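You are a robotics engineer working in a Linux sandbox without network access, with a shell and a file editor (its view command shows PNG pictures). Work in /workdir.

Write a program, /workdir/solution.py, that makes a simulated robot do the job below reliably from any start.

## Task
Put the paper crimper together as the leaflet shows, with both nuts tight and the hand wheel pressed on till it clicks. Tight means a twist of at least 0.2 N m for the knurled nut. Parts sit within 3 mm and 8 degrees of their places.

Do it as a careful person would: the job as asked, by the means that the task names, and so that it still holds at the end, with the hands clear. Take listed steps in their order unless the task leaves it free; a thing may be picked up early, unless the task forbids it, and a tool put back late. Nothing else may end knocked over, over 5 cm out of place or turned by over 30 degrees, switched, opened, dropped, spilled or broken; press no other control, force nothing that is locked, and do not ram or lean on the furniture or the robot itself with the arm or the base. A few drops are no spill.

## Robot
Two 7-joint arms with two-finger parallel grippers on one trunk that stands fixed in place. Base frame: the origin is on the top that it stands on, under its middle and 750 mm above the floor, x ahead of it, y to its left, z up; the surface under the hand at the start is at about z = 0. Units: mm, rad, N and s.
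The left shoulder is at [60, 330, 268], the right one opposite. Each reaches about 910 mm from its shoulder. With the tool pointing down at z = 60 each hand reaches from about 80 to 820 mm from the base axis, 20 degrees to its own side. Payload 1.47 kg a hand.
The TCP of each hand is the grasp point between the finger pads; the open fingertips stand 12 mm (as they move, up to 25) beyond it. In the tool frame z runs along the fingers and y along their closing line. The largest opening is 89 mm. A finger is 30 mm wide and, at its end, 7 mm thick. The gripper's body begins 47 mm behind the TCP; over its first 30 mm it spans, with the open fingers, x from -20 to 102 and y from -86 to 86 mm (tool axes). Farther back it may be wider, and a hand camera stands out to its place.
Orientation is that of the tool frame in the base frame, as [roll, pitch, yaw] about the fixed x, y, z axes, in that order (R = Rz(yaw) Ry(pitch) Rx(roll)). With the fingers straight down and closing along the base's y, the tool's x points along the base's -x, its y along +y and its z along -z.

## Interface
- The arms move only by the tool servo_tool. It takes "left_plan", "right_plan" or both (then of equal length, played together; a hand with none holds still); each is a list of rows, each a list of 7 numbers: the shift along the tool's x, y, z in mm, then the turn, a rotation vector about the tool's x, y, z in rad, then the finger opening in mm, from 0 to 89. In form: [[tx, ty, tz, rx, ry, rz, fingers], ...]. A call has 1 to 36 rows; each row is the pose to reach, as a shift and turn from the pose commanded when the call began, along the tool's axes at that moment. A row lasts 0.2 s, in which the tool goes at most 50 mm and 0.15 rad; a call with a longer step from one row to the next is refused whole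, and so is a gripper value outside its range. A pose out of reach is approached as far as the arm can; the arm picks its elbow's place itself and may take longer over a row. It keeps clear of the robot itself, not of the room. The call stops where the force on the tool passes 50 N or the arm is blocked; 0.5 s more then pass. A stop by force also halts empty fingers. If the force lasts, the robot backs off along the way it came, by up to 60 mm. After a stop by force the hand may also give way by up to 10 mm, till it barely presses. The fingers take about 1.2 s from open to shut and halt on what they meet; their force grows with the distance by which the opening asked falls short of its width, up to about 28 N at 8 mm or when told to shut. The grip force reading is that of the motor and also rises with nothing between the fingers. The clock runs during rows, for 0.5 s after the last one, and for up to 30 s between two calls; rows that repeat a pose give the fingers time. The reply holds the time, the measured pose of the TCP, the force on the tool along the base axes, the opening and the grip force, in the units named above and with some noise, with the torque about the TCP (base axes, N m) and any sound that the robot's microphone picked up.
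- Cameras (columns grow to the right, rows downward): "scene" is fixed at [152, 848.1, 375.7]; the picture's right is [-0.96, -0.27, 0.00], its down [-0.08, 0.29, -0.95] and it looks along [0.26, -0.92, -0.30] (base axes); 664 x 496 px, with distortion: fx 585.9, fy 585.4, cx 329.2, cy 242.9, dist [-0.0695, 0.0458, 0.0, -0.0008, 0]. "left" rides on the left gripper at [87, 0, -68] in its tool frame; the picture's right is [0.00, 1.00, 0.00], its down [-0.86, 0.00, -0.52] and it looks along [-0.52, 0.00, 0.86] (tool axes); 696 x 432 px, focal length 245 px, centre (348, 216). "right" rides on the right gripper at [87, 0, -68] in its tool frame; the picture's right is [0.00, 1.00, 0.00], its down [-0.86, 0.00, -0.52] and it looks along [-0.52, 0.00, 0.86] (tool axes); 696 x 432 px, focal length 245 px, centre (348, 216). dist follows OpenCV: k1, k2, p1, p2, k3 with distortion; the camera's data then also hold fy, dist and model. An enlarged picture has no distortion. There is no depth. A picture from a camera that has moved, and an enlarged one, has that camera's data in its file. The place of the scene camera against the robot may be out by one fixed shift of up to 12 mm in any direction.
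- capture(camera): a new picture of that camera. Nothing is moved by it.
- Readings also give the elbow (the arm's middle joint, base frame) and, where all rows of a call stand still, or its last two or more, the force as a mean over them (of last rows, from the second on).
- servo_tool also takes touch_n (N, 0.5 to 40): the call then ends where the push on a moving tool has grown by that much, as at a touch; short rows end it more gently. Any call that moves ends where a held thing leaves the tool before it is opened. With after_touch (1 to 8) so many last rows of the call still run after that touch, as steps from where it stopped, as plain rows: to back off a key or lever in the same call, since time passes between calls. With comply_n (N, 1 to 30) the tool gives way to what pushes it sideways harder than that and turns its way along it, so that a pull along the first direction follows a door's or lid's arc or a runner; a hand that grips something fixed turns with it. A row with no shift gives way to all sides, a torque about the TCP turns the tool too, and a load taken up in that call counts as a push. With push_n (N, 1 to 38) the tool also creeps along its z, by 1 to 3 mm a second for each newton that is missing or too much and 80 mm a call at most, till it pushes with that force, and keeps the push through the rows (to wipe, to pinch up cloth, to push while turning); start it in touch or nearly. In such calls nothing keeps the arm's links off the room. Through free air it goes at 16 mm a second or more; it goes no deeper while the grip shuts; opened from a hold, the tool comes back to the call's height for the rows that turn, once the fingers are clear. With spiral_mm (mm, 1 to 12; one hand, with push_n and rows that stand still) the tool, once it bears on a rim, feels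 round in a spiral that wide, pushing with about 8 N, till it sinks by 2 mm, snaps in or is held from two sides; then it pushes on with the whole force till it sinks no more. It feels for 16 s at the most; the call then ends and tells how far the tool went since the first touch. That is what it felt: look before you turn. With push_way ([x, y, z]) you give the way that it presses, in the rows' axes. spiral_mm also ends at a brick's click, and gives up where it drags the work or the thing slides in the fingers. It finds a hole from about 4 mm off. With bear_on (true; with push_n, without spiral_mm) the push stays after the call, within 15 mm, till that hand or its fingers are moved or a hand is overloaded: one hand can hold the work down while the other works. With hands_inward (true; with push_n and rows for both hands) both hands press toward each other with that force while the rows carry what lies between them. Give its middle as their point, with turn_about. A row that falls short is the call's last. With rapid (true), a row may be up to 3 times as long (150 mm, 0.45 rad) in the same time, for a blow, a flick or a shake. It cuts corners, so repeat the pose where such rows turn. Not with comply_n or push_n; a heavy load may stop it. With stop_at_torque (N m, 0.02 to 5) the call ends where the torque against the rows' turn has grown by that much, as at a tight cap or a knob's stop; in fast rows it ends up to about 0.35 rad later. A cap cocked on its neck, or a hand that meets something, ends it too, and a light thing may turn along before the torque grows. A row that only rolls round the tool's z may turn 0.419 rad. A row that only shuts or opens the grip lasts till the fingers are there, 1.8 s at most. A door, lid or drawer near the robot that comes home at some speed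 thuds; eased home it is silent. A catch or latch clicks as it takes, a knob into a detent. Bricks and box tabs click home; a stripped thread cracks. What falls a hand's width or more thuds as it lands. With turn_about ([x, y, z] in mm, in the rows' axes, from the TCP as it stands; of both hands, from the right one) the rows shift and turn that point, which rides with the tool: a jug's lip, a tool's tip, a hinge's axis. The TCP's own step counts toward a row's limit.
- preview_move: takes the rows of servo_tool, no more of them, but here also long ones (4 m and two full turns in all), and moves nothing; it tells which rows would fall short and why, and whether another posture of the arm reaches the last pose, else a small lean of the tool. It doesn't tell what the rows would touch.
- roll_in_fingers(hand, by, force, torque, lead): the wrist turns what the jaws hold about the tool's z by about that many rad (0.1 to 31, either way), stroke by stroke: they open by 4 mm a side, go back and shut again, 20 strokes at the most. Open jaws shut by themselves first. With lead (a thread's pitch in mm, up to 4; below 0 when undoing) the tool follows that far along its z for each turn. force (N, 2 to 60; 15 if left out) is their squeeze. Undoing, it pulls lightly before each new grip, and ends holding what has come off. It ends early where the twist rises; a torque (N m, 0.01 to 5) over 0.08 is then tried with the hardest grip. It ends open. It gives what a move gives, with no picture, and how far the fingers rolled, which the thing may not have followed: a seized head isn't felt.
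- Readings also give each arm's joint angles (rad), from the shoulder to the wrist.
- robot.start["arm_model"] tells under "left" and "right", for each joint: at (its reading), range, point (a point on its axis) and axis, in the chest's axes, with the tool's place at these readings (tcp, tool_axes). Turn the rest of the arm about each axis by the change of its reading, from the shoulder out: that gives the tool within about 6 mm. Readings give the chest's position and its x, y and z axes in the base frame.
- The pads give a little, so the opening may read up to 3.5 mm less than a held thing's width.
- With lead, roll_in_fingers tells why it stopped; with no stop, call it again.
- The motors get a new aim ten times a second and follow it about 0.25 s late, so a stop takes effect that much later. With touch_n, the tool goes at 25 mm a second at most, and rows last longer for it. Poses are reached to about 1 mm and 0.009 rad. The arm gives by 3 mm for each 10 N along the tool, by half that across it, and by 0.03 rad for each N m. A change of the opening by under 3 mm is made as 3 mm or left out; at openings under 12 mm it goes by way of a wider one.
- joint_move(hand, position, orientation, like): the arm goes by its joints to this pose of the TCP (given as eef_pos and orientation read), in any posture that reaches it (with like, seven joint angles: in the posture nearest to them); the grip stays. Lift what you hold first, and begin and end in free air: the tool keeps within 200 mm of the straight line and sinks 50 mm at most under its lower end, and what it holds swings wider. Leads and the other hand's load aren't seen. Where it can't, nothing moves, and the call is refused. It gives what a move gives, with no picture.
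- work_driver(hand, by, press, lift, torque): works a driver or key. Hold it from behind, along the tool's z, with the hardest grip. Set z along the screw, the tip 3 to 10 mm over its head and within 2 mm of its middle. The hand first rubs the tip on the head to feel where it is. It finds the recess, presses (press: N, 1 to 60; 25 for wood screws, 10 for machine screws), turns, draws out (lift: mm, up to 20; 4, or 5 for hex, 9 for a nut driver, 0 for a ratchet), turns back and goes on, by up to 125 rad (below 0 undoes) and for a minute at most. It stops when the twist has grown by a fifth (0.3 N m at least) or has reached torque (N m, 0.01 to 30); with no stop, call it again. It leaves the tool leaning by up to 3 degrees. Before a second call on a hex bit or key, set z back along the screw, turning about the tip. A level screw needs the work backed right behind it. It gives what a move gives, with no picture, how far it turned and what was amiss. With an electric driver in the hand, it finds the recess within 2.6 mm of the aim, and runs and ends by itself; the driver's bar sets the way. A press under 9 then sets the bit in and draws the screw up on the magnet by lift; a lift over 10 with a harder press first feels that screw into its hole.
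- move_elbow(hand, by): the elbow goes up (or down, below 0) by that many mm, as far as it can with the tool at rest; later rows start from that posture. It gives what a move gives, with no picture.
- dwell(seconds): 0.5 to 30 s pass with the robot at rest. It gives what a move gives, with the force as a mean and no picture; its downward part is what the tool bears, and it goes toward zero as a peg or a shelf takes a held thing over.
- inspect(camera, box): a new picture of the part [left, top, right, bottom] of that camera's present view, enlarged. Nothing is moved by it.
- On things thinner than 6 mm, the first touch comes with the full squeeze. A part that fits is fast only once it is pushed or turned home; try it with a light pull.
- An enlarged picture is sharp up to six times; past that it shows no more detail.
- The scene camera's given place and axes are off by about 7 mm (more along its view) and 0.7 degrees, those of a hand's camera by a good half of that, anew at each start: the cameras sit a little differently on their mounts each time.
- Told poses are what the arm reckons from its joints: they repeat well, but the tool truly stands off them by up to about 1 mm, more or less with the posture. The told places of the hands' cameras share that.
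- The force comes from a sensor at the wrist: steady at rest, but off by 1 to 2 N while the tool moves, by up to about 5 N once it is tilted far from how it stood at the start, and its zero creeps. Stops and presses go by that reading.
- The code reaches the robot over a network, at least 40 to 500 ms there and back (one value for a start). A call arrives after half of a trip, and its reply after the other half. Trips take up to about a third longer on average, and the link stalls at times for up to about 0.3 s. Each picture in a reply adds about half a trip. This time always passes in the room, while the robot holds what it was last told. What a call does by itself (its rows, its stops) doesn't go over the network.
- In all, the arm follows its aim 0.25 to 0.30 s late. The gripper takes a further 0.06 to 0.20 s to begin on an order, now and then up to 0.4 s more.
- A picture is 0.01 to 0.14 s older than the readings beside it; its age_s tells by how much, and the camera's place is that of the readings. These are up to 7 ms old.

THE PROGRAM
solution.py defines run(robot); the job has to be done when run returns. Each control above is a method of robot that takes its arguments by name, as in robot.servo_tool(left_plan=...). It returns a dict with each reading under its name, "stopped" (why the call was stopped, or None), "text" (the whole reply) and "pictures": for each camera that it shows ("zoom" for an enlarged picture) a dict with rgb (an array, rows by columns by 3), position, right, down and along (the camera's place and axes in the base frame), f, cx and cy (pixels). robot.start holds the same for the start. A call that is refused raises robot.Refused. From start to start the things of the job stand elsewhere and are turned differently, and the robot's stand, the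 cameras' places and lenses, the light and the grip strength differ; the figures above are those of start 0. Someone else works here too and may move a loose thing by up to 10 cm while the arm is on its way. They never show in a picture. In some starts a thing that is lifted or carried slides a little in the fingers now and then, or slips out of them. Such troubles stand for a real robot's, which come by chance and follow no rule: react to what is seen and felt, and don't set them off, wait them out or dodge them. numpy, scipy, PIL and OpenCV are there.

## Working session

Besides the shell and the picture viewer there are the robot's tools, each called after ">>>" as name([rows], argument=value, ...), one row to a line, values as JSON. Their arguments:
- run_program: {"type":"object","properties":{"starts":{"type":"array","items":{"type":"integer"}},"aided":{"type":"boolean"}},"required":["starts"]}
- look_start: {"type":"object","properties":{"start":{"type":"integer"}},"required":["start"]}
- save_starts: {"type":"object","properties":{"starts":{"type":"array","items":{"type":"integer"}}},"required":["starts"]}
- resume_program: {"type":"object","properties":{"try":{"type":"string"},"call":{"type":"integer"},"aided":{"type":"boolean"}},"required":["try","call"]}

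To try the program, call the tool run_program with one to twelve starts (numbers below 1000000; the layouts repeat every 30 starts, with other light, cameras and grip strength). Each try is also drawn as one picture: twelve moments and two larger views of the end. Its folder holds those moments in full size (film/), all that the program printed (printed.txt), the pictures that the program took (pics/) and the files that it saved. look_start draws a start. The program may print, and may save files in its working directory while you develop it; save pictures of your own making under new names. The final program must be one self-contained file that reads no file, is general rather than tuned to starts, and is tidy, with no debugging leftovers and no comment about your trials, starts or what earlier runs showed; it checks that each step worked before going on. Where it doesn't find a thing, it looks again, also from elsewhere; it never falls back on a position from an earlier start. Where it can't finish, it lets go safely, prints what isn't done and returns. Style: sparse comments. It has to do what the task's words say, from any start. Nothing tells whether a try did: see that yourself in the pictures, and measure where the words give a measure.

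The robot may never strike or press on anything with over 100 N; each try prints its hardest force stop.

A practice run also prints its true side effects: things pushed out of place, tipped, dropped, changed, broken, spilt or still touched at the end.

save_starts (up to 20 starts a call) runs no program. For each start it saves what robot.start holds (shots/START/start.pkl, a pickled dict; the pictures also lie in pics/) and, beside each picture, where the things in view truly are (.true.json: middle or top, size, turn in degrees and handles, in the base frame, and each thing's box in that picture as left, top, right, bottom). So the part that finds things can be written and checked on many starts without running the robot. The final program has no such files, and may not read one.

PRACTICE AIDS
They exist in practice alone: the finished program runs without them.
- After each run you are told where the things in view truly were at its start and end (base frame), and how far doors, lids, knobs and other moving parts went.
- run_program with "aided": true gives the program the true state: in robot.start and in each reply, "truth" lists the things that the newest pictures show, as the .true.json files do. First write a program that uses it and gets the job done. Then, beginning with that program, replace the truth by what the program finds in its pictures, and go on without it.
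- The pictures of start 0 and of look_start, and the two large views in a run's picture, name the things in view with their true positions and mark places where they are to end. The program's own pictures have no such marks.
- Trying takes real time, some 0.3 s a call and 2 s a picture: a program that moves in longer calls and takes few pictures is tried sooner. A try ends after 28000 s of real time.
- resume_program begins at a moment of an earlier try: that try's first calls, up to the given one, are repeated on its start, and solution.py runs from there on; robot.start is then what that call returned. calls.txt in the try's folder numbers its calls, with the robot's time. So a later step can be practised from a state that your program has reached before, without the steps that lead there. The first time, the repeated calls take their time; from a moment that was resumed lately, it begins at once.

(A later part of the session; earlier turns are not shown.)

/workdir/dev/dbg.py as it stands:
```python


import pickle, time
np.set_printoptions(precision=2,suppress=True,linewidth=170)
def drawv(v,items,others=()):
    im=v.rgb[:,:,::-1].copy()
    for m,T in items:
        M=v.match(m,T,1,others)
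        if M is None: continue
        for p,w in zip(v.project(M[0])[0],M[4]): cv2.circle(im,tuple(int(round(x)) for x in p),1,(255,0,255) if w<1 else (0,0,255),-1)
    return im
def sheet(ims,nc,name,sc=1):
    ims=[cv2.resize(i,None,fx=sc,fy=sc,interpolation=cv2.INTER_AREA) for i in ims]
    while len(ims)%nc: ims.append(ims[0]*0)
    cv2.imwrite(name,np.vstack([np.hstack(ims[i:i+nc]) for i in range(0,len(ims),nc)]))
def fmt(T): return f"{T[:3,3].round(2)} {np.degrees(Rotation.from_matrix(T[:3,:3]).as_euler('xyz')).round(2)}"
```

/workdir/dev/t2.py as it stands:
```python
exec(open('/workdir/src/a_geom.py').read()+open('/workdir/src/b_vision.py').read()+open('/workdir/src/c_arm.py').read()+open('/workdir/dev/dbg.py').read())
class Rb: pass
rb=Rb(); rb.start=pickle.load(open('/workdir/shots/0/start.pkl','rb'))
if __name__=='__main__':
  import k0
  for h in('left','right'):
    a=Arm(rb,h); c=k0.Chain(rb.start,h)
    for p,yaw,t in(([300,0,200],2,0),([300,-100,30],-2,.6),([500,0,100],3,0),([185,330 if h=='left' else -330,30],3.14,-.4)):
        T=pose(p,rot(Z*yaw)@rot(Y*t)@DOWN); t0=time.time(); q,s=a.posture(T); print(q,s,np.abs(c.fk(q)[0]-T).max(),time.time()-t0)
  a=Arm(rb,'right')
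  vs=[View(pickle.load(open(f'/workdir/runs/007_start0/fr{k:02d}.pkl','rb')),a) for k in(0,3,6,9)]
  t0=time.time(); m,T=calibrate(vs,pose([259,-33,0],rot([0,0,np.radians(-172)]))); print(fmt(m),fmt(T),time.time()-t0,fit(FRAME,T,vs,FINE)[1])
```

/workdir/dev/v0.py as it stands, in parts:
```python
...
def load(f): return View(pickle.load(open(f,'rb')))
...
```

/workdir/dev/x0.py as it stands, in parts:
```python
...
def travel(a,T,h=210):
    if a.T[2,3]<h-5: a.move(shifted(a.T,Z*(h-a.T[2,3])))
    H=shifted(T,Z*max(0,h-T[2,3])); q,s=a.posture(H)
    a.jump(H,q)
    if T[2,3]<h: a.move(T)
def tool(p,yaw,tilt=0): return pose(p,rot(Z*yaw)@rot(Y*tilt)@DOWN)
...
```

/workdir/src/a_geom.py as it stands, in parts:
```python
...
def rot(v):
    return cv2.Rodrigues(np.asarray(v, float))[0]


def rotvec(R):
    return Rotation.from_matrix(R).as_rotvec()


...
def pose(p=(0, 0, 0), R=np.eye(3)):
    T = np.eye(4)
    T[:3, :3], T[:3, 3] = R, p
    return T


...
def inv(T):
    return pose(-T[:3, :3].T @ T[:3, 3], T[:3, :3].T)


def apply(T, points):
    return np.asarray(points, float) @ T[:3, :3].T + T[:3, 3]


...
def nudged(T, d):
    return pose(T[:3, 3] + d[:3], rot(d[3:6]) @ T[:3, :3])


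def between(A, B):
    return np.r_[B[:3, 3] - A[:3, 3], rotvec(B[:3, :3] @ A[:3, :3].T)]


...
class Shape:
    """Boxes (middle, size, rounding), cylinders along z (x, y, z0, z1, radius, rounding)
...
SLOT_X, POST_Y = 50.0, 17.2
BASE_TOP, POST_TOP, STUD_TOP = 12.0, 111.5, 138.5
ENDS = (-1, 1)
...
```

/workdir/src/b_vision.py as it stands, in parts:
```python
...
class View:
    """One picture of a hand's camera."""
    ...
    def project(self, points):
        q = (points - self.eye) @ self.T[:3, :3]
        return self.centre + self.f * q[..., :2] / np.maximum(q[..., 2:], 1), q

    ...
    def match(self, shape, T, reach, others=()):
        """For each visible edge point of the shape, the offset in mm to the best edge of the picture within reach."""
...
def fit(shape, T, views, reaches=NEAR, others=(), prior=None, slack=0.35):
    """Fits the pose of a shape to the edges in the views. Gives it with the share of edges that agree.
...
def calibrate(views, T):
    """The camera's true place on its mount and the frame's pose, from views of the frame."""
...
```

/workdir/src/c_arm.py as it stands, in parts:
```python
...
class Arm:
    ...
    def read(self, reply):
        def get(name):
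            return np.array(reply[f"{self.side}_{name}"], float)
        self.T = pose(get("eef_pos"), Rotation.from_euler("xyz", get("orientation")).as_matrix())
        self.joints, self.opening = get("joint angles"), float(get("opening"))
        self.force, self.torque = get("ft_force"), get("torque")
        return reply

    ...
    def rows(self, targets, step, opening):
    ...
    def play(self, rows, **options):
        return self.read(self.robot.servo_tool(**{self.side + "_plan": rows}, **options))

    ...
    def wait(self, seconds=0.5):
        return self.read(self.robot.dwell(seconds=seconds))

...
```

View /workdir/runs/010_start2/film.png

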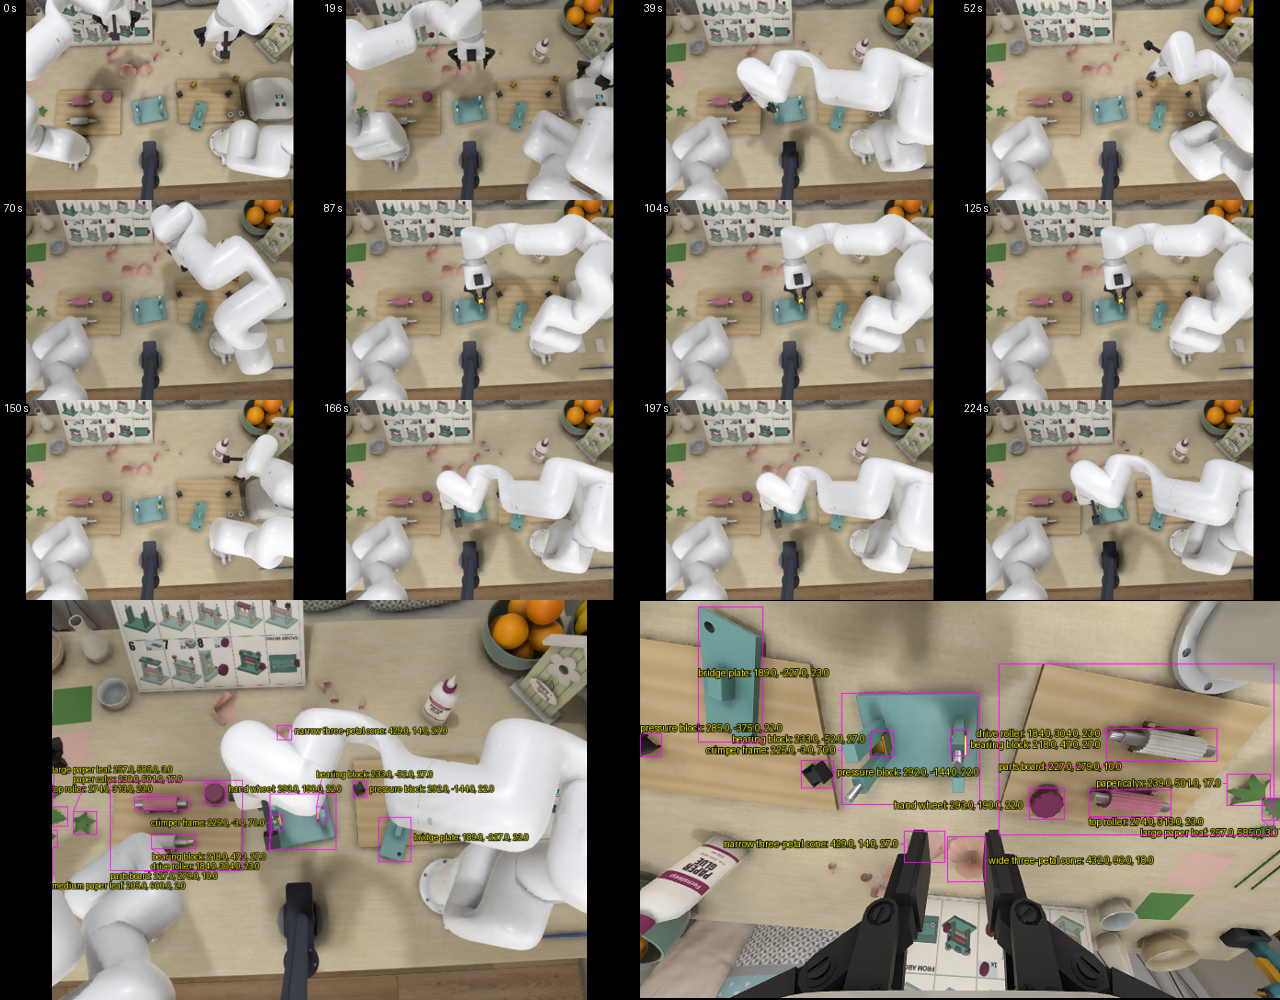

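```bash
cd /workdir; ls runs/010_start2 runs/010_start2/film pics start0/pics; tail -5 runs/010_start2/calls.txt; python -c "
import pickle
t=pickle.load(open('truth.pkl','rb'))
for x in t[2]: print(x)
"
```

```text
pics:
all_a.png
all_b.png
leaf0.png
leaf1.png
m1.png
m2.png
m3.png
t.png

runs/010_start2:
cal.pk
cal_left0.pk
cal_left1.pk
cal_left2.pk
cal_left3.pk
cal_left4.pk
cal_right0.pk
cal_right1.pk
cal_right2.pk
cal_right3.pk
cal_right4.pk
calls.txt
film
film.png
pics
printed.txt
see01.png
see02.png
see03.png
see04.png
see05.png
see06.png
see07.png
see08.png
see09.png
see10.png
see11.png
see12.png
see13.png
see14.png
see15.png
see16.png
see17.png
see18.png
see19.png
see20.png
solution.py

runs/010_start2/film:
00_0s.png
01_19s.png
02_39s.png
03_52s.png
04_70s.png
05_87s.png
06_104s.png
07_125s.png
08_150s.png
09_166s.png
10_197s.png
11_224s.png

start0/pics:
000_left.json
000_left.png
000_right.json
000_right.png
000_scene.json
000_scene.png
171 222.2 s servo_tool
172 222.3 s inspect
173 222.5 s inspect
174 224.0 s servo_tool
175 224.1 s inspect
{'name': 'crimper frame', 'centre': [225.0, -3.0, 70.0], 'size': [150.0, 110.0, 139.0], 'yaw': 98.0, 'tilt': 0, 'foot_top_z': [0.0, 139.0], 'box': [479, 0, 652, 59]}
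{'name': 'bearing block', 'centre': [335.0, -212.0, 22.0], 'size': [20.0, 26.0, 26.0], 'yaw': 141.0, 'tilt': 0, 'foot_top_z': [9.0, 35.0], 'box': [362, 84, 386, 110]}
{'name': 'pressure block', 'centre': [292.0, -144.0, 22.0], 'size': [20.0, 26.0, 26.0], 'yaw': -64.0, 'tilt': 0, 'foot_top_z': [9.0, 35.0], 'box': [415, 45, 440, 75]}
{'name': 'bearing block', 'centre': [358.0, -419.0, 22.0], 'size': [20.0, 26.0, 26.0], 'yaw': 160.0, 'tilt': 0, 'foot_top_z': [9.0, 35.0], 'box': [217, 103, 244, 126]}
{'name': 'pressure block', 'centre': [285.0, -375.0, 22.0], 'size': [20.0, 26.0, 26.0], 'yaw': -149.0, 'tilt': 0, 'foot_top_z': [9.0, 35.0], 'box': [235, 39, 266, 68]}
{'name': 'drive roller', 'centre': [184.0, 304.0, 23.0], 'size': [29.0, 29.0, 142.0], 'yaw': 179.0, 'tilt': 90, 'foot_top_z': [8.0, 39.0]}
{'name': 'top roller', 'centre': [274.0, 313.0, 23.0], 'size': [29.0, 29.0, 120.0], 'yaw': 179.0, 'tilt': 90, 'foot_top_z': [8.0, 39.0]}
{'name': 'bridge plate', 'centre': [189.0, -227.0, 23.0], 'size': [128.0, 52.0, 28.0], 'yaw': 160.0, 'tilt': 0, 'foot_top_z': [9.0, 37.0], 'box': [328, 0, 376, 30]}
{'name': 'knurled nut', 'centre': [186.0, -371.0, 19.0], 'size': [27.0, 27.0, 19.0], 'yaw': -8.0, 'tilt': 0, 'foot_top_z': [9.0, 28.0]}
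{'name': 'knurled nut', 'centre': [189.0, -420.0, 19.0], 'size': [27.0, 27.0, 19.0], 'yaw': 166.0, 'tilt': 0, 'foot_top_z': [9.0, 28.0]}
{'name': 'hand wheel', 'centre': [293.0, 190.0, 22.0], 'size': [46.0, 46.0, 25.0], 'yaw': -19.0, 'tilt': 0, 'foot_top_z': [9.0, 34.0], 'box': [655, 39, 696, 82]}
{'name': 'glue nozzle', 'centre': [480.0, -345.0, 169.0], 'moves': 'turns', 'axis': [0.0, 0.0, 1.0], 'pivot': [480.0, -345.0, 158.0], 'now': 120.0, 'shut_open': [0.0, 120.0], 'box': [259, 232, 277, 258]}
{'name': 'glue bottle collar', 'centre': [480.0, -345.0, 150.0], 'size': [29.0, 28.0, 16.0], 'yaw': -128.0, 'tilt': 0, 'foot_top_z': [142.0, 158.0], 'box': [258, 221, 284, 246]}
{'name': 'wide three-petal cone', 'centre': [432.0, 96.0, 18.0], 'corners': [[458.0, 102.0, 4.0], [397.0, 130.0, 16.0], [396.0, 75.0, 0.0], [418.0, 53.0, 26.0]], 'top_z': 67.0, 'own_corners': [[397.0, 130.0, 16.0], [405.0, 57.0, 9.0], [423.0, 57.0, 30.0], [458.0, 102.0, 3.0]], 'lies_open': 0.49, 'box': [538, 135, 597, 176]}
{'name': 'leaflet', 'centre': [668.0, 180.0, 133.0], 'size': [420.0, 193.0, 265.0], 'yaw': -90.0, 'tilt': 0, 'foot_top_z': [0.0, 265.0], 'box': [447, 229, 696, 427]}
{'name': 'narrow three-petal cone', 'centre': [429.0, 14.0, 27.0], 'corners': [[467.0, 22.0, 3.0], [441.0, 49.0, 0.0], [390.0, 26.0, 1.0], [438.0, -27.0, 1.0]], 'top_z': 58.0, 'own_corners': [[403.0, 43.0, 2.0], [417.0, -24.0, 2.0], [454.0, -14.0, 2.0], [460.0, 41.0, 1.0]], 'lies_open': 0.67, 'box': [479, 134, 528, 179]}
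```

View /workdir/pics/leaf0.png

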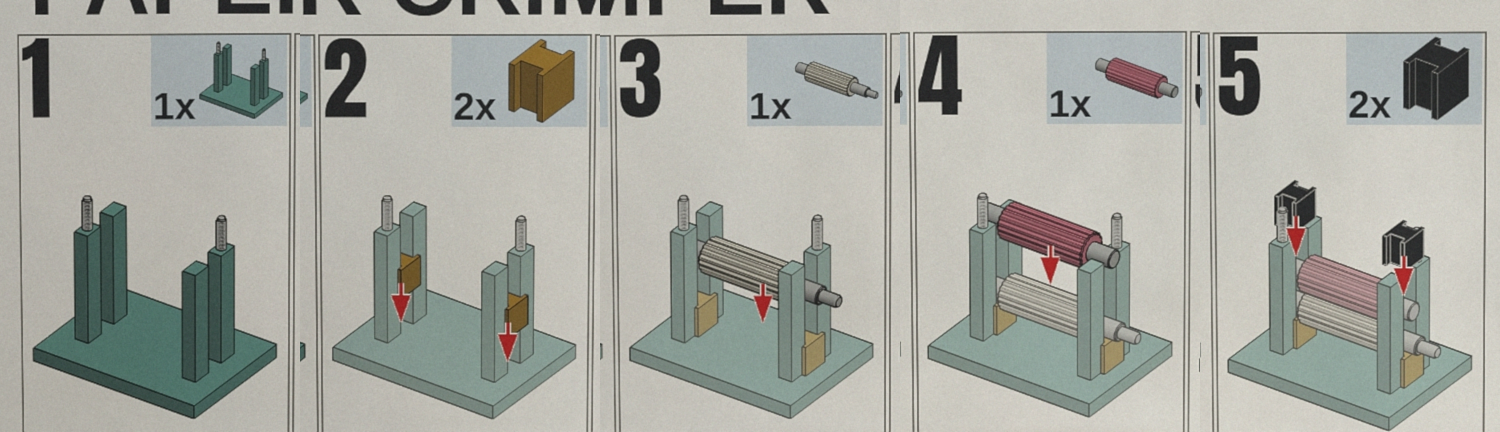

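```bash
cd /workdir; cat dev/mont.py; python dev/mont.py pics/m1.png 3 0.6 runs/010_start2/see0{1,3,4,5,9}.png runs/010_start2/see1{0,4,5,9}.png
```

```text
import sys,pickle,numpy as np,cv2,glob
def load(f):
    if f.endswith('.pkl'): return pickle.load(open(f,'rb'))['rgb'][:,:,::-1].copy()
    return cv2.imread(f)
out,nc,sc=sys.argv[1],int(sys.argv[2]),float(sys.argv[3])
ims=[]
for f in sys.argv[4:]:
    im=load(f); im=cv2.resize(im,(int(696*sc),int(432*sc)),interpolation=cv2.INTER_AREA)
    cv2.putText(im,f.split('/')[-1],(3,12),0,0.45,(0,255,255),1); ims.append(im)
while len(ims)%nc: ims.append(ims[0]*0)
cv2.imwrite(out,np.vstack([np.hstack(ims[i:i+nc]) for i in range(0,len(ims),nc)]))
```

View /workdir/pics/m1.png

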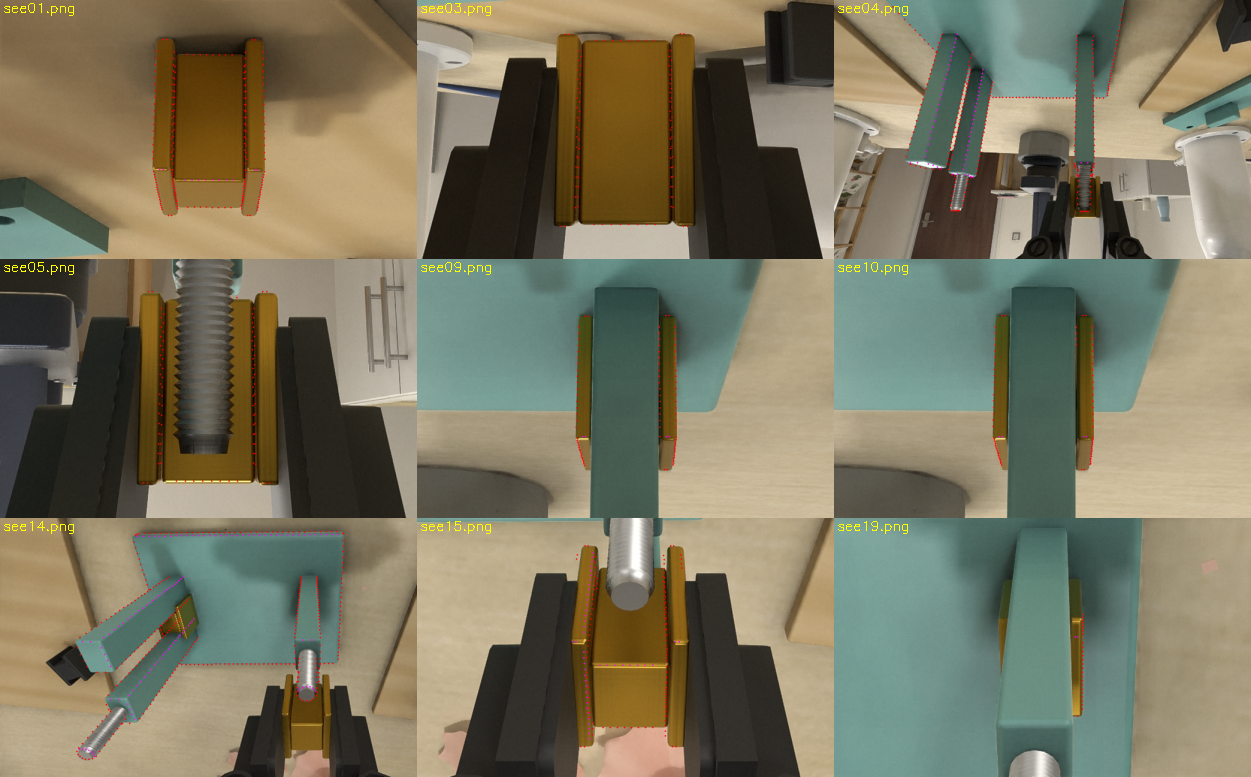

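```bash
cd /workdir; sed -i 's/BASE_TOP, POST_TOP, STUD_TOP = 12.0, 111.5, 138.5/BASE_TOP, POST_TOP, STUD_TOP = 14.0, 112.0, 139.0/' src/a_geom.py; cp dev/e1.py dev/e1_blocks.py
cat > dev/e1.py <<'E'
def run(robot):
    L,R=Arm(robot,'left'),Arm(robot,'right')
    travel(L,tool([250,450,300],3.14+.5))
    travel(R,tool([250,-20,200],2.0))
    a=R; C=a.T.copy()
    def go(d,n=1,rest=1,**o):
        nonlocal C
        N=nudged(C,np.array(d,float)); rows=[]
        for k in range(1,n+1):
            T=inv(C)@nudged(C,np.array(d,float)*k/n); rows.append([*map(float,T[:3,3]),*map(float,rotvec(T[:3,:3])),89.])
        r=a.play(rows+rows[-1:]*rest,**o); C=N; e=between(C,a.T); print(d,n,rest,o,'err',e[:3],e[3:]*1000,a.joints.round(3),r['time_s'],r['stopped'])
        return r
    for i in range(3): r=go([0]*6)
    print(r['text'])
    for i in range(2): a.wait(1); print('wait',between(C,a.T)[:3])
    for ax in range(3):
        for s in (1,-1):
            for i in range(6):
                d=[0]*6; d[ax]=.3*s; go(d)
    for i in range(4):
        go([0,0,10,0,0,0],2); go([0,0,-10,0,0,0],4)
    for i in range(3):
        go([5,0,10,0,0,0],2); go([-5,0,-10,0,0,0],4,4)
    for i in range(3):
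        go([0,0,10,0,0,0],2); go([0,0,-10,0,0,0],4,touch_n=4)
    for i in range(10): go([0,0,-2,0,0,0],1)
    for i in range(10): go([0,0,-8,0,0,0],2)
E
sh dev/mk
```

```text
(no output)
```

>>> run_program(starts=[2])

```text
start 2: the program ran to its end; ended at 106 s after 84 calls; force stops 1, the hardest at 51 N; side effects: crimp frame is still touched; picture: runs/011_start2/film.png
truly, at the start (base frame, mm): crimper frame middle [225.0, -3.0, 70.0], turned 98.0 degrees; bearing block middle [335.0, -212.0, 22.0], turned 141.0 degrees; pressure block middle [292.0, -144.0, 22.0], turned -64.0 degrees; bearing block middle [358.0, -419.0, 22.0], turned 160.0 degrees; pressure block middle [285.0, -375.0, 22.0], turned -149.0 degrees; drive roller middle [184.0, 304.0, 23.0], turned 179.0 degrees; top roller middle [274.0, 313.0, 23.0], turned 179.0 degrees; bridge plate middle [189.0, -227.0, 23.0], turned 160.0 degrees; knurled nut middle [186.0, -371.0, 19.0], turned -8.0 degrees; knurled nut middle [189.0, -420.0, 19.0], turned 166.0 degrees; hand wheel middle [293.0, 190.0, 22.0], turned -19.0 degrees; glue nozzle middle [480.0, -345.0, 169.0], turned to 120.0 degrees (shut 0.0, open 120.0); glue bottle collar middle [480.0, -345.0, 150.0], turned -128.0 degrees; wide three-petal cone middle [432.0, 96.0, 18.0], its own corners [[397.0, 130.0, 16.0], [405.0, 57.0, 9.0], [423.0, 57.0, 30.0], [458.0, 102.0, 3.0]], 49% lying open; leaflet middle [668.0, 180.0, 133.0], turned -90.0 degrees; narrow three-petal cone middle [429.0, 14.0, 27.0], its own corners [[403.0, 43.0, 2.0], [417.0, -24.0, 2.0], [454.0, -14.0, 2.0], [460.0, 41.0, 1.0]], 67% lying open
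truly, at the end (base frame, mm): crimper frame middle [225.0, -3.0, 70.0], turned 98.0 degrees; bearing block middle [335.0, -212.0, 22.0], turned 141.0 degrees; pressure block middle [292.0, -144.0, 22.0], turned -64.0 degrees; drive roller middle [184.0, 304.0, 23.0], turned 179.0 degrees; top roller middle [274.0, 313.0, 23.0], turned 179.0 degrees; bridge plate middle [189.0, -227.0, 23.0], turned 160.0 degrees; knurled nut middle [186.0, -371.0, 19.0], turned -8.0 degrees; knurled nut middle [189.0, -420.0, 19.0], turned 166.0 degrees; hand wheel middle [293.0, 190.0, 22.0], turned -19.0 degrees; narrow three-petal cone middle [429.0, 14.0, 27.0], its own corners [[403.0, 43.0, 2.0], [417.0, -24.0, 2.0], [454.0, -14.0, 2.0], [460.0, 41.0, 1.0]], 67% lying open; wide three-petal cone middle [432.0, 96.0, 18.0], its own corners [[397.0, 130.0, 16.0], [405.0, 57.0, 9.0], [423.0, 57.0, 30.0], [458.0, 102.0, 3.0]], 49% lying open; wide two-petal cone middle [496.0, -36.0, 11.0], its own corners [[466.0, -28.0, 23.0], [486.0, -63.0, 1.0], [497.0, -70.0, 15.0], [514.0, -21.0, 4.0]], 47% lying open; parts board middle [262.0, -285.0, 5.0], turned -90.0 degrees; paper calyx middle [239.0, 501.0, 17.0], its own corners [[217.0, 522.0, 0.0], [212.0, 487.0, 0.0], [244.0, 472.0, 0.0], [252.0, 528.0, 0.0]], 100% lying open; one-petal cone middle [540.0, -101.0, 6.0], its own corners [[524.0, -89.0, 13.0], [523.0, -111.0, 11.0], [557.0, -103.0, 2.0], [557.0, -99.0, 2.0]], 84% lying open; parts board middle [227.0, 279.0, 10.0], turned -91.0 degrees
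truly, parts that move: glue nozzle turns from 0 (shut) to 120 (open) degrees: 120 at the start, 120 to 120 on the way, 120 at the end
 -0.33 -0.13  2.45 -0.05  1.02  2.2 ] 83.8 None
[0, 0, -2, 0, 0, 0] 1 1 {} err [-0.1  0.3 -0.4] [0. 0. 0.] [ 1.16 -0.33 -0.13  2.46 -0.05  1.01  2.2 ] 84.8 None
[0, 0, -2, 0, 0, 0] 1 1 {} err [-0.2  0.2 -0.5] [0. 0. 0.] [ 1.16 -0.32 -0.13  2.46 -0.05  1.    2.2 ] 85.8 None
[0, 0, -2, 0, 0, 0] 1 1 {} err [-0.2  0.3 -0.5] [0. 0. 0.] [ 1.16 -0.32 -0.13  2.46 -0.05  1.    2.2 ] 86.8 None
[0, 0, -2, 0, 0, 0] 1 1 {} err [ 0.   0.7 -0.6] [0. 0. 0.] [ 1.16 -0.32 -0.13  2.47 -0.05  0.99  2.2 ] 87.8 None
[0, 0, -2, 0, 0, 0] 1 1 {} err [-0.1  0.5 -0.8] [0. 0. 0.] [ 1.16 -0.31 -0.13  2.47 -0.05  0.98  2.2 ] 88.8 None
[0, 0, -2, 0, 0, 0] 1 1 {} err [-0.1  0.6 -0.4] [0. 0. 0.] [ 1.16 -0.31 -0.13  2.48 -0.05  0.98  2.2 ] 89.9 None
[0, 0, -2, 0, 0, 0] 1 1 {} err [-0.1  0.4  0.1] [0. 0. 0.] [ 1.16 -0.31 -0.13  2.48 -0.05  0.97  2.2 ] 90.9 None
[0, 0, -2, 0, 0, 0] 1 1 {} err [ 0.   0.6 -0.1] [0. 0. 0.] [ 1.16 -0.3  -0.13  2.48 -0.05  0.96  2.2 ] 91.9 None
[0, 0, -2, 0, 0, 0] 1 1 {} err [-0.1  0.7  0. ] [0. 0. 0.] [ 1.16 -0.3  -0.13  2.48 -0.05  0.96  2.2 ] 92.9 None
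[0, 0, -2, 0, 0, 0] 1 1 {} err [0.  0.8 0. ] [0. 0. 0.] [ 1.16 -0.3  -0.13  2.49 -0.05  0.95  2.2 ] 93.9 None
[0, 0, -8, 0, 0, 0] 2 1 {} err [-0.2  0.4 -0.5] [0. 0. 0.] [ 1.15 -0.29 -0.13  2.5  -0.05  0.93  2.2 ] 95.1 None
[0, 0, -8, 0, 0, 0] 2 1 {} err [ 0.   0.7 -0.4] [0. 0. 0.] [ 1.15 -0.27 -0.13  2.52 -0.04  0.9   2.2 ] 96.3 None
[0, 0, -8, 0, 0, 0] 2 1 {} err [-0.1  0.3 -0.4] [0. 0. 0.] [ 1.15 -0.26 -0.13  2.53 -0.04  0.87  2.2 ] 97.6 None
[0, 0, -8, 0, 0, 0] 2 1 {} err [-0.3  0.4 -0.6] [0. 0. 0.] [ 1.15 -0.24 -0.13  2.54 -0.04  0.84  2.2 ] 98.8 None
[0, 0, -8, 0, 0, 0] 2 1 {} err [-0.2  0.3 -0.4] [0. 0. 0.] [ 1.15 -0.23 -0.13  2.55 -0.04  0.82  2.19] 100.0 None
[0, 0, -8, 0, 0, 0] 2 1 {} err [-0.3  0.  -0.4] [0. 0. 0.] [ 1.15 -0.21 -0.12  2.56 -0.04  0.79  2.19] 101.2 None
[0, 0, -8, 0, 0, 0] 2 1 {} err [-0.2  0.2 -0.3] [0. 0. 0.] [ 1.14 -0.19 -0.12  2.57 -0.04  0.76  2.19] 102.4 None
[0, 0, -8, 0, 0, 0] 2 1 {} err [-0.1  0.8  6. ] [-9.83 14.19  2.94] [ 1.14 -0.18 -0.13  2.56 -0.02  0.78  2.17] 103.6 None
[0, 0, -8, 0, 0, 0] 2 1 {} err [-1.6  0.3 11.7] [-22.71  32.47   5.78] [ 1.14 -0.16 -0.13  2.55 -0.01  0.79  2.16] 104.8 None
[0, 0, -8, 0, 0, 0] 2 1 {} err [-3.3 -0.1 18.7] [-46.03  61.33   7.25] [ 1.14 -0.14 -0.13  2.52  0.01  0.83  2.14] 106.1 stopped in row 3 (right hand): the force on the tool passed its limit at 51 N (the readings are from after the stop); the commanded pose is now the measured one
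```

```bash
cd /workdir; cut -c1-150 runs/011_start2/printed.txt | sed -e 's/\] \[ 1\..*//' | head -90
```

```text
[0, 0, 0, 0, 0, 0] 1 1 {} err [-0.1  0.   0. ] [0. 0. 0.
[0, 0, 0, 0, 0, 0] 1 1 {} err [-0.1  0.   0. ] [0. 0. 0.
[0, 0, 0, 0, 0, 0] 1 1 {} err [-0.1  0.   0. ] [0. 0. 0.
time_s: 13.7
left_eef_pos: [250.1, 449.9, 300.0]
left_orientation: [-3.14, -0.002, 0.496]
left_ft_force: [-0.1, 0.2, 0.1]
left_mean force: [-0.06, 0.12, 0.11]
left_torque: [-0.02, -0.01, 0.02]
left_opening: 88.8
left_grip_force: 0.1
left_joint angles: [-0.597, -0.908, 0.023, 2.538, 0.016, 1.508, -0.089]
left_elbow: [-103.1, 217.1, 490.1]
right_eef_pos: [250.1, -20.4, 200.4]
right_orientation: [3.141, -0.002, -1.141]
right_ft_force: [0.1, 0.2, 0.4]
right_mean force: [0.11, 0.17, 0.4]
right_torque: [-0.05, 0.04, 0.01]
right_opening: 88.8
right_grip_force: 0.0
right_joint angles: [1.185, -0.33, -0.154, 2.454, -0.059, 1.018, 2.211]
right_elbow: [50.0, -376.1, 562.1]
right joints allow a turn about the tool's z of: [0.873, -6.109]
chest position: [-0.1, 0.0, 268.0]
chest axes: [[1.0, 0.0, 0.0], [0.0, 1.0, 0.0], [0.0, 0.0, 1.0]]
wait [-0.1  0.   0. ]
wait [-0.1  0.   0. ]
[0.3, 0, 0, 0, 0, 0] 1 1 {} err [-0.4  0.   0. ] [0. 0. 0.
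[0.3, 0, 0, 0, 0, 0] 1 1 {} err [0.2 0.1 0.1] [0. 0. 0.
[0.3, 0, 0, 0, 0, 0] 1 1 {} err [-0.2  0.1  0.1] [0. 0. 0.
[0.3, 0, 0, 0, 0, 0] 1 1 {} err [-0.5  0.1  0.1] [0. 0. 0.
[0.3, 0, 0, 0, 0, 0] 1 1 {} err [-0.8  0.1  0.1] [0. 0. 0.
[0.3, 0, 0, 0, 0, 0] 1 1 {} err [ 0.1  0.  -0.2] [0. 0. 0.
[-0.3, 0, 0, 0, 0, 0] 1 1 {} err [ 0.3  0.  -0.2] [0. 0. 0.
[-0.3, 0, 0, 0, 0, 0] 1 1 {} err [-0.4  0.  -0.1] [0. 0. 0.
[-0.3, 0, 0, 0, 0, 0] 1 1 {} err [-0.1  0.  -0.1] [0. 0. 0.
[-0.3, 0, 0, 0, 0, 0] 1 1 {} err [ 0.2  0.  -0.1] [0. 0. 0.
[-0.3, 0, 0, 0, 0, 0] 1 1 {} err [-0.5  0.1 -0.1] [0. 0. 0.
[-0.3, 0, 0, 0, 0, 0] 1 1 {} err [-0.1  0.1 -0.1] [0. 0. 0.
[0, 0.3, 0, 0, 0, 0] 1 1 {} err [-0.2 -0.2 -0.1] [0. 0. 0.
[0, 0.3, 0, 0, 0, 0] 1 1 {} err [ 0.   0.4 -0.3] [0. 0. 0.
[0, 0.3, 0, 0, 0, 0] 1 1 {} err [ 0.  -0.  -0.3] [0. 0. 0.
[0, 0.3, 0, 0, 0, 0] 1 1 {} err [ 0.  -0.3 -0.3] [0. 0. 0.
[0, 0.3, 0, 0, 0, 0] 1 1 {} err [-0.1  0.5 -0.2] [0. 0. 0.
[0, 0.3, 0, 0, 0, 0] 1 1 {} err [-0.1  0.2 -0.2] [0. 0. 0.
[0, -0.3, 0, 0, 0, 0] 1 1 {} err [-0.1  0.5 -0.2] [0. 0. 0.
[0, -0.3, 0, 0, 0, 0] 1 1 {} err [-0.1  0.8 -0.2] [0. 0. 0.
[0, -0.3, 0, 0, 0, 0] 1 1 {} err [-0.1  0.1 -0.2] [0. 0. 0.
[0, -0.3, 0, 0, 0, 0] 1 1 {} err [-0.1  0.4 -0.3] [0. 0. 0.
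[0, -0.3, 0, 0, 0, 0] 1 1 {} err [-0.1  0.7 -0.3] [0. 0. 0.
[0, -0.3, 0, 0, 0, 0] 1 1 {} err [-0.2 -0.1 -0.2] [0. 0. 0.
[0, 0, 0.3, 0, 0, 0] 1 1 {} err [-0.2  0.  -0.5] [0. 0. 0.
[0, 0, 0.3, 0, 0, 0] 1 1 {} err [-0.2  0.  -0.8] [0. 0. 0.
[0, 0, 0.3, 0, 0, 0] 1 1 {} err [-0.1 -0.1 -0.1] [0. 0. 0.
[0, 0, 0.3, 0, 0, 0] 1 1 {} err [-0.1 -0.1 -0.5] [0. 0. 0.
[0, 0, 0.3, 0, 0, 0] 1 1 {} err [-0.1 -0.1 -0.8] [0. 0. 0.
[0, 0, 0.3, 0, 0, 0] 1 1 {} err [-0.1 -0.2 -0.1] [0. 0. 0.
[0, 0, -0.3, 0, 0, 0] 1 1 {} err [-0.1 -0.2  0.1] [0. 0. 0.
[0, 0, -0.3, 0, 0, 0] 1 1 {} err [ 0.   0.  -0.7] [0. 0. 0.
[0, 0, -0.3, 0, 0, 0] 1 1 {} err [ 0.   0.1 -0.4] [0. 0. 0.
[0, 0, -0.3, 0, 0, 0] 1 1 {} err [ 0.   0.1 -0.1] [0. 0. 0.
[0, 0, -0.3, 0, 0, 0] 1 1 {} err [-0.1  0.  -0.9] [0. 0. 0.
[0, 0, -0.3, 0, 0, 0] 1 1 {} err [-0.1  0.1 -0.5] [0. 0. 0.
[0, 0, 10, 0, 0, 0] 2 1 {} err [ 0.   0.4 -0.1] [0. 0. 0.
[0, 0, -10, 0, 0, 0] 4 1 {} err [-0.1  0.8 -0.7] [0. 0. 0.
[0, 0, 10, 0, 0, 0] 2 1 {} err [-0.1  0.3 -0.3] [0. 0. 0.
[0, 0, -10, 0, 0, 0] 4 1 {} err [-0.1 -0.3 -0.3] [0. 0. 0.
[0, 0, 10, 0, 0, 0] 2 1 {} err [-0.3  0.5 -0.1] [0. 0. 0.
[0, 0, -10, 0, 0, 0] 4 1 {} err [-0.1 -0.1 -0.5] [0. 0. 0.
[0, 0, 10, 0, 0, 0] 2 1 {} err [-0.5  0.  -0.2] [0. 0. 0.
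[0, 0, -10, 0, 0, 0] 4 1 {} err [-0.1  0.6 -0.2] [0. 0. 0.
[5, 0, 10, 0, 0, 0] 2 1 {} err [-0.5  0.2 -0.3] [0. 0. 0.
[-5, 0, -10, 0, 0, 0] 4 4 {} err [-0.1  0.4 -0.4] [0. 0. 0.
[5, 0, 10, 0, 0, 0] 2 1 {} err [-0.6  0.3 -0.1] [0. 0. 0.
[-5, 0, -10, 0, 0, 0] 4 4 {} err [-0.1  0.5  0.3] [0. 0. 0.
[5, 0, 10, 0, 0, 0] 2 1 {} err [-0.4  0.4  0.1] [0. 0. 0.
[-5, 0, -10, 0, 0, 0] 4 4 {} err [0.  0.5 0.2] [0. 0. 0.
[0, 0, 10, 0, 0, 0] 2 1 {} err [-0.4  0.2 -0.5] [0. 0. 0.
[0, 0, -10, 0, 0, 0] 4 1 {'touch_n': 4} err [-0.1  0.4 -0.5] [0. 0. 0.
[0, 0, 10, 0, 0, 0] 2 1 {} err [-0.5  0.2 -0.1] [0. 0. 0.
[0, 0, -10, 0, 0, 0] 4 1 {'touch_n': 4} err [-0.3  0.7 -0.4] [0. 0. 0.
[0, 0, 10, 0, 0, 0] 2 1 {} err [-0.3 -0.2  0.1] [0. 0. 0.
[0, 0, -10, 0, 0, 0] 4 1 {'touch_n': 4} err [ 0.1  0.5 -0.4] [0. 0. 0.
[0, 0, -2, 0, 0, 0] 1 1 {} err [-0.1  0.3 -0.4] [0. 0. 0.
[0, 0, -2, 0, 0, 0] 1 1 {} err [-0.2  0.2 -0.5] [0. 0. 0.
[0, 0, -2, 0, 0, 0] 1 1 {} err [-0.2  0.3 -0.5] [0. 0. 0.
[0, 0, -2, 0, 0, 0] 1 1 {} err [ 0.   0.7 -0.6] [0. 0. 0.
[0, 0, -2, 0, 0, 0] 1 1 {} err [-0.1  0.5 -0.8] [0. 0. 0.
[0, 0, -2, 0, 0, 0] 1 1 {} err [-0.1  0.6 -0.4] [0. 0. 0.
[0, 0, -2, 0, 0, 0] 1 1 {} err [-0.1  0.4  0.1] [0. 0. 0.
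```

```bash
cd /workdir; cat > dev/t3.py <<'E'
exec(open('dev/t2.py').read().split("if __name__")[0])
def mkview(f,a):
    rgb,told,fo,c=pickle.load(open(f,'rb'))
    return View(dict(rgb=rgb,position=told[:3,3],right=told[:3,0],down=told[:3,1],along=told[:3,2],f=fo,cx=c[0]+.5,cy=c[1]+.5),a)
def mk(bt,pt,st,px,py,PY,bx=150,by=110,r=1.5,pr=1):
    return Shape([[0, 0, bt / 2, bx, by, bt, r]]+ [[u * 50, v * PY, pt / 2 + 1, px, py, pt - 2, pr] for u in ENDS for v in ENDS],
              [[u * 50, u * PY, pt - 2, st, 4, 1.5] for u in ENDS], step=4)
for par in [(12,111.5,138.5,11.8,17.7,17.2),(14,112,139,11.8,17.7,17.2),(14,112,139,12,18,17.2),(14,111,139,12,18,17.2),(14,113,139,12,18,17.2),(14,112,139,12,18,17.4),(14,112,139,12,18,17.2,150,110,3),(14,112,139,12,18,17.2,150,110,2,1.5)]:
    FRAME=mk(*par); print(par)
    for h in('left','right'):
        a=Arm(rb,h); vs=[mkview(f'runs/010_start2/cal_{h}{i}.pk',a) for i in range(5)]
        m,T=calibrate(vs,pose([225,-3,0],rot(Z*np.radians(98)))); print('  ',fmt(m),fmt(T),[round(fit(FRAME,T,[v],(.5,))[1],2) for v in vs],round(fit(FRAME,T,vs,(.5,))[1],3))
E
python dev/t3.py
```

```text
(12, 111.5, 138.5, 11.8, 17.7, 17.2)
   [-0.44  0.65 -2.35] [-0.13  0.56  0.13] [225.76  -3.6   -0.19] [ 0.11 -0.02 98.54] [0.2, 0.69, 0.64, 0.64, 0.63] 0.613
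   [ 2.03 -0.59 -2.6 ] [ 0.21 -0.02 -0.  ] [224.91  -2.76   0.99] [ 0.07 -0.1  98.42] [0.3, 0.67, 0.6, 0.65, 0.74] 0.622
(14, 112, 139, 11.8, 17.7, 17.2)
   [-0.5  -0.84 -1.63] [-0.35  0.57  0.08] [225.73  -3.55  -2.15] [ 0.1  -0.05 98.57] [0.36, 0.65, 0.67, 0.68, 0.6] 0.622
   [ 2.14 -1.81 -2.07] [ 0.01 -0.06 -0.07] [224.9   -2.61  -0.88] [ 0.05 -0.15 98.47] [0.31, 0.64, 0.59, 0.67, 0.69] 0.619
(14, 112, 139, 12, 18, 17.2)
   [-0.37 -0.6  -1.92] [-0.32  0.54  0.12] [225.74  -3.5   -2.05] [ 0.07 -0.06 98.5 ] [0.35, 0.63, 0.61, 0.67, 0.55] 0.584
   [ 2.18 -1.64 -2.19] [ 0.03 -0.06 -0.07] [224.87  -2.64  -0.77] [ 0.05 -0.16 98.47] [0.3, 0.64, 0.57, 0.67, 0.62] 0.59
(14, 111, 139, 12, 18, 17.2)
   [-0.4  -1.59 -1.82] [-0.49  0.55  0.13] [225.71  -3.47  -1.92] [ 0.1  -0.06 98.5 ] [0.4, 0.61, 0.6, 0.63, 0.53] 0.571
   [ 2.11 -1.96 -2.1 ] [-0.02 -0.05 -0.08] [224.87  -2.62  -0.74] [ 0.04 -0.15 98.49] [0.31, 0.62, 0.56, 0.64, 0.62] 0.573
(14, 113, 139, 12, 18, 17.2)
   [-0.75  0.44 -2.03] [-0.14  0.63  0.15] [225.67  -3.76  -2.51] [ 0.12  0.05 98.53] [0.23, 0.64, 0.58, 0.67, 0.58] 0.587
   [ 2.1  -0.93 -2.16] [ 0.17 -0.04 -0.05] [224.86  -2.69  -1.26] [ 0.08 -0.15 98.46] [0.28, 0.63, 0.56, 0.68, 0.6] 0.583
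(14, 112, 139, 12, 18, 17.4)
   [-0.29 -0.91 -2.12] [-0.36  0.52  0.14] [225.77  -3.48  -2.1 ] [ 0.11 -0.05 98.5 ] [0.26, 0.62, 0.58, 0.64, 0.55] 0.569
   [ 2.21 -2.12 -2.32] [-0.02 -0.05 -0.08] [224.92  -2.74  -0.98] [ 0.08 -0.18 98.45] [0.26, 0.63, 0.56, 0.66, 0.59] 0.566
(14, 112, 139, 12, 18, 17.2, 150, 110, 3)
   [-0.41  0.05 -1.99] [-0.23  0.57  0.25] [225.72  -3.75  -1.23] [ 0.12  0.05 98.41] [0.49, 0.67, 0.58, 0.64, 0.57] 0.585
   [ 2.08 -1.08 -2.19] [ 0.14 -0.04 -0.04] [224.88  -2.7   -0.1 ] [ 0.06 -0.14 98.45] [0.34, 0.68, 0.58, 0.66, 0.66] 0.605
(14, 112, 139, 12, 18, 17.2, 150, 110, 2, 1.5)
   [-0.35 -0.99 -1.67] [-0.38  0.55  0.26] [225.76  -3.69  -1.79] [ 0.13  0.04 98.4 ] [0.42, 0.66, 0.67, 0.66, 0.6] 0.62
   [ 2.13 -1.58 -2.07] [ 0.05 -0.06 -0.06] [224.88  -2.64  -0.59] [ 0.05 -0.14 98.48] [0.31, 0.65, 0.58, 0.67, 0.65] 0.605
```

```bash
cd /workdir; cat > dev/t4.py <<'E'
exec(open('dev/t3.py').read().split("for par in")[0])
FRAME=mk(12,111.5,138.5,11.8,17.7,17.2)
ims=[]
for h in('right',):
    a=Arm(rb,h); vs=[mkview(f'runs/010_start2/cal_{h}{i}.pk',a) for i in range(5)]
    m,T=calibrate(vs,pose([225,-3,0],rot(Z*np.radians(98))))
    ims+=[drawv(v,[(FRAME,T)]) for v in vs]
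sheet(ims[:4],2,'pics/m1.png')
E
python dev/t4.py; cat dev/f2.py | head -60
```

```text
from v0 import *
def frame(p,ref):
    bx,by,bz,px,py,tx,ty,H,sy,sr,r1,r2,sh,sx=p
    B=[[0,0,bz/2,bx,by,bz,r1]]+[[u*px,v*py,H/2+1,tx,ty,H-2,r2] for u in(-1,1) for v in(-1,1)]
    return Model(B,[[u*sx,u*sy,H-2,sh,sr,1.2] for u in(-1,1)],ref=ref,step=3)
def block(p,ref):
    W,Lf,H,t,wy,r,hw=p
    return Model([[u*(W-t)/2,0,0,t,Lf,H,r] for u in(-1,1)]+[[0,0,0,W-2*t,wy,hw,r]],ref=ref,step=1)
def nut(p,ref):
    R,z,Rc,rh,H,r=p
    return Model([],[[0,0,z-9.5,H-9.5,R,r],[0,0,-9.5,z-9.4,Rc,.5]],[[0,0,H-9.5,rh],[0,0,-9.5,-rh]],ref=ref,step=1)
def bridge(p,ref):
    L,W,t,a,b,h,r,hx,hy,hr=p
    return Model([[0,0,t/2,L,W,t,0.01],[0,0,h/2+1,a,b,h-2,r]],[],[[u*hx,u*hy,t,hr] for u in(-1,1)],ref=ref,step=2)
D='../runs/007_start0/'
if __name__=='__main__':
  vs=[load(D+f'fr{k:02d}.pkl') for k in range(12)]
  p=np.array([150,110,10,50,17,12,18,110,17,4,1.5,1.,139,50])
  T=pose([259,-33,0],rot([0,0,np.radians(-172)]))
  it=[frame,p,T,vs]
  mount,off=joint([it],Ls=(8,8,5,5,3,3,2,2,1.2,1.2,.7,.7),fixed=(0,1))
  print(off.std(0))
  Mt=pose(mount[:3],rot(mount[3:]))
  its=[];ims=[]
  for nm,fn,p,c,yaw in(('bb',block,[20,26,26,3,15,.8,26],[303,-317,22],-120),('pb',block,[20,26,26,3,15,.8,26],[285,-253,22],-172),('nut',nut,[13.2,7,7.5,4.2,19,1],[326,-225,18.5],0),('br',bridge,[128,52,8,32,14,28,1.5,50,17,4.7],[188,-277,9],-97)):
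    vs=[load(D+f'{nm}{k}.pkl') for k in range(6)]
    for v in vs: v.T=v.told@Mt
    p=np.array(p,float);T=pose(c,rot([0,0,np.radians(yaw)]))
    T,s=fit(fn(p,None),T,vs,Ls=(3,3,2,2,1)); it=[fn,p,T,vs]
    _,off=joint([it],mount,free_mount=False,Ls=(1.2,1.2,.7,.7,.5,.5,.4,.4))
    ims+=[draw(v,[(fn(it[1],None),it[2])]) for v in vs[:3]]
  sheet(ims,3,'t',.75)
```

View /workdir/pics/m1.png

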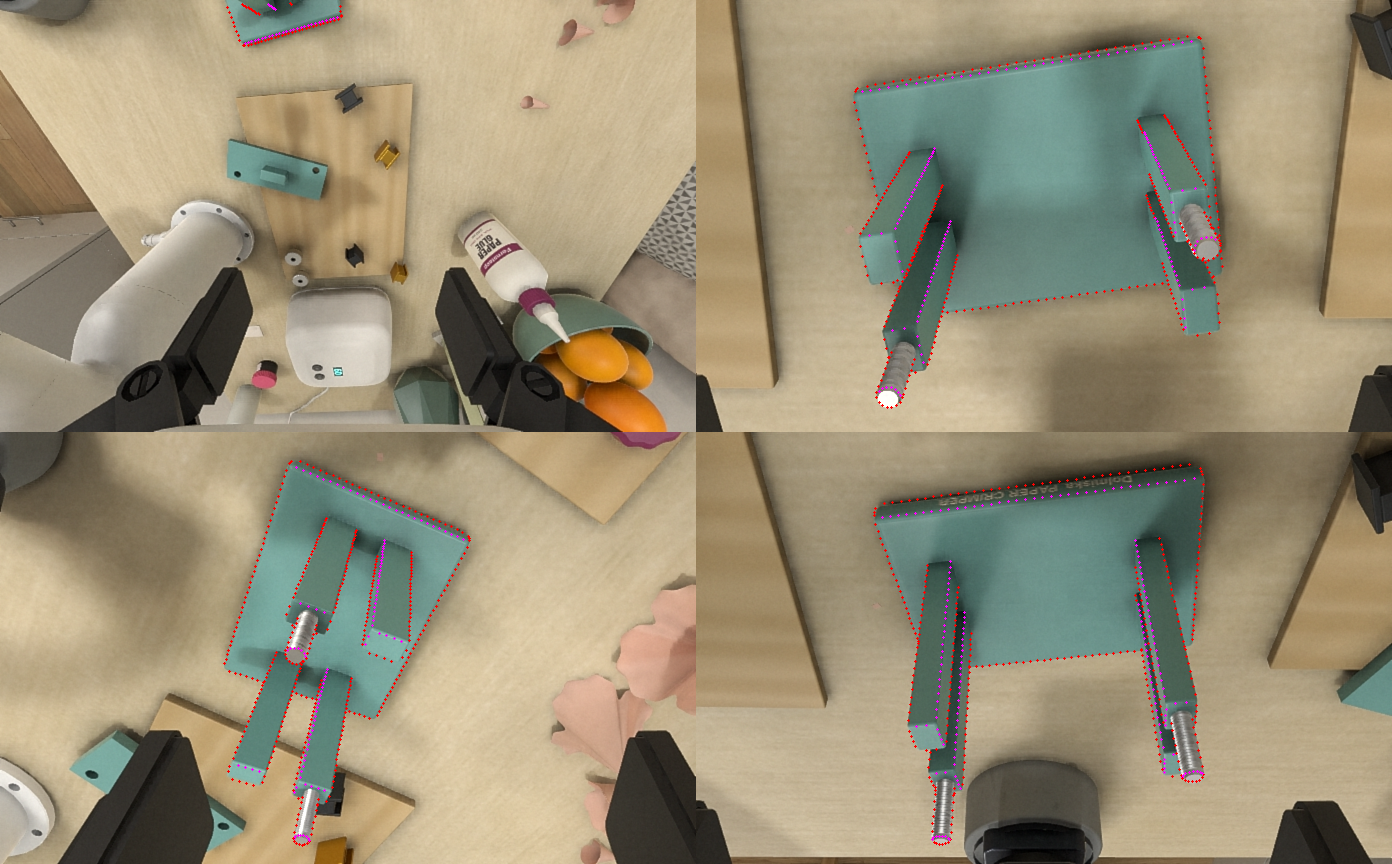

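```bash
cd /workdir; cat >> dev/t4.py <<'E'
FR=[]
for h in('right','left'):
  a=Arm(rb,h); vs=[mkview(f'runs/010_start2/cal_{h}{i}.pk',a) for i in range(1,5)]
  m,T=calibrate(vs,pose([225,-3,0],rot(Z*np.radians(98))))
  for v in vs:
    for u in ENDS:
        c=v.project(apply(T,[u*50,0,112]))[0]; s=4
        M=np.array([[s,0,175-s*c[0]],[0,s,175-s*c[1]]])
        im=cv2.warpAffine(v.rgb[:,:,::-1],M,(350,350),flags=cv2.INTER_CUBIC)
        mm=v.match(FRAME,T,1)
        for p,w in zip(v.project(mm[0])[0],mm[4]): cv2.circle(im,tuple(int(round(x)) for x in M@np.r_[p,1]),1,(255,0,255) if w<1 else (0,0,255),-1)
        FR.append(im)
sheet(FR,4,'pics/m1.png')
E
python dev/t4.py
```

```text
(no output)
```

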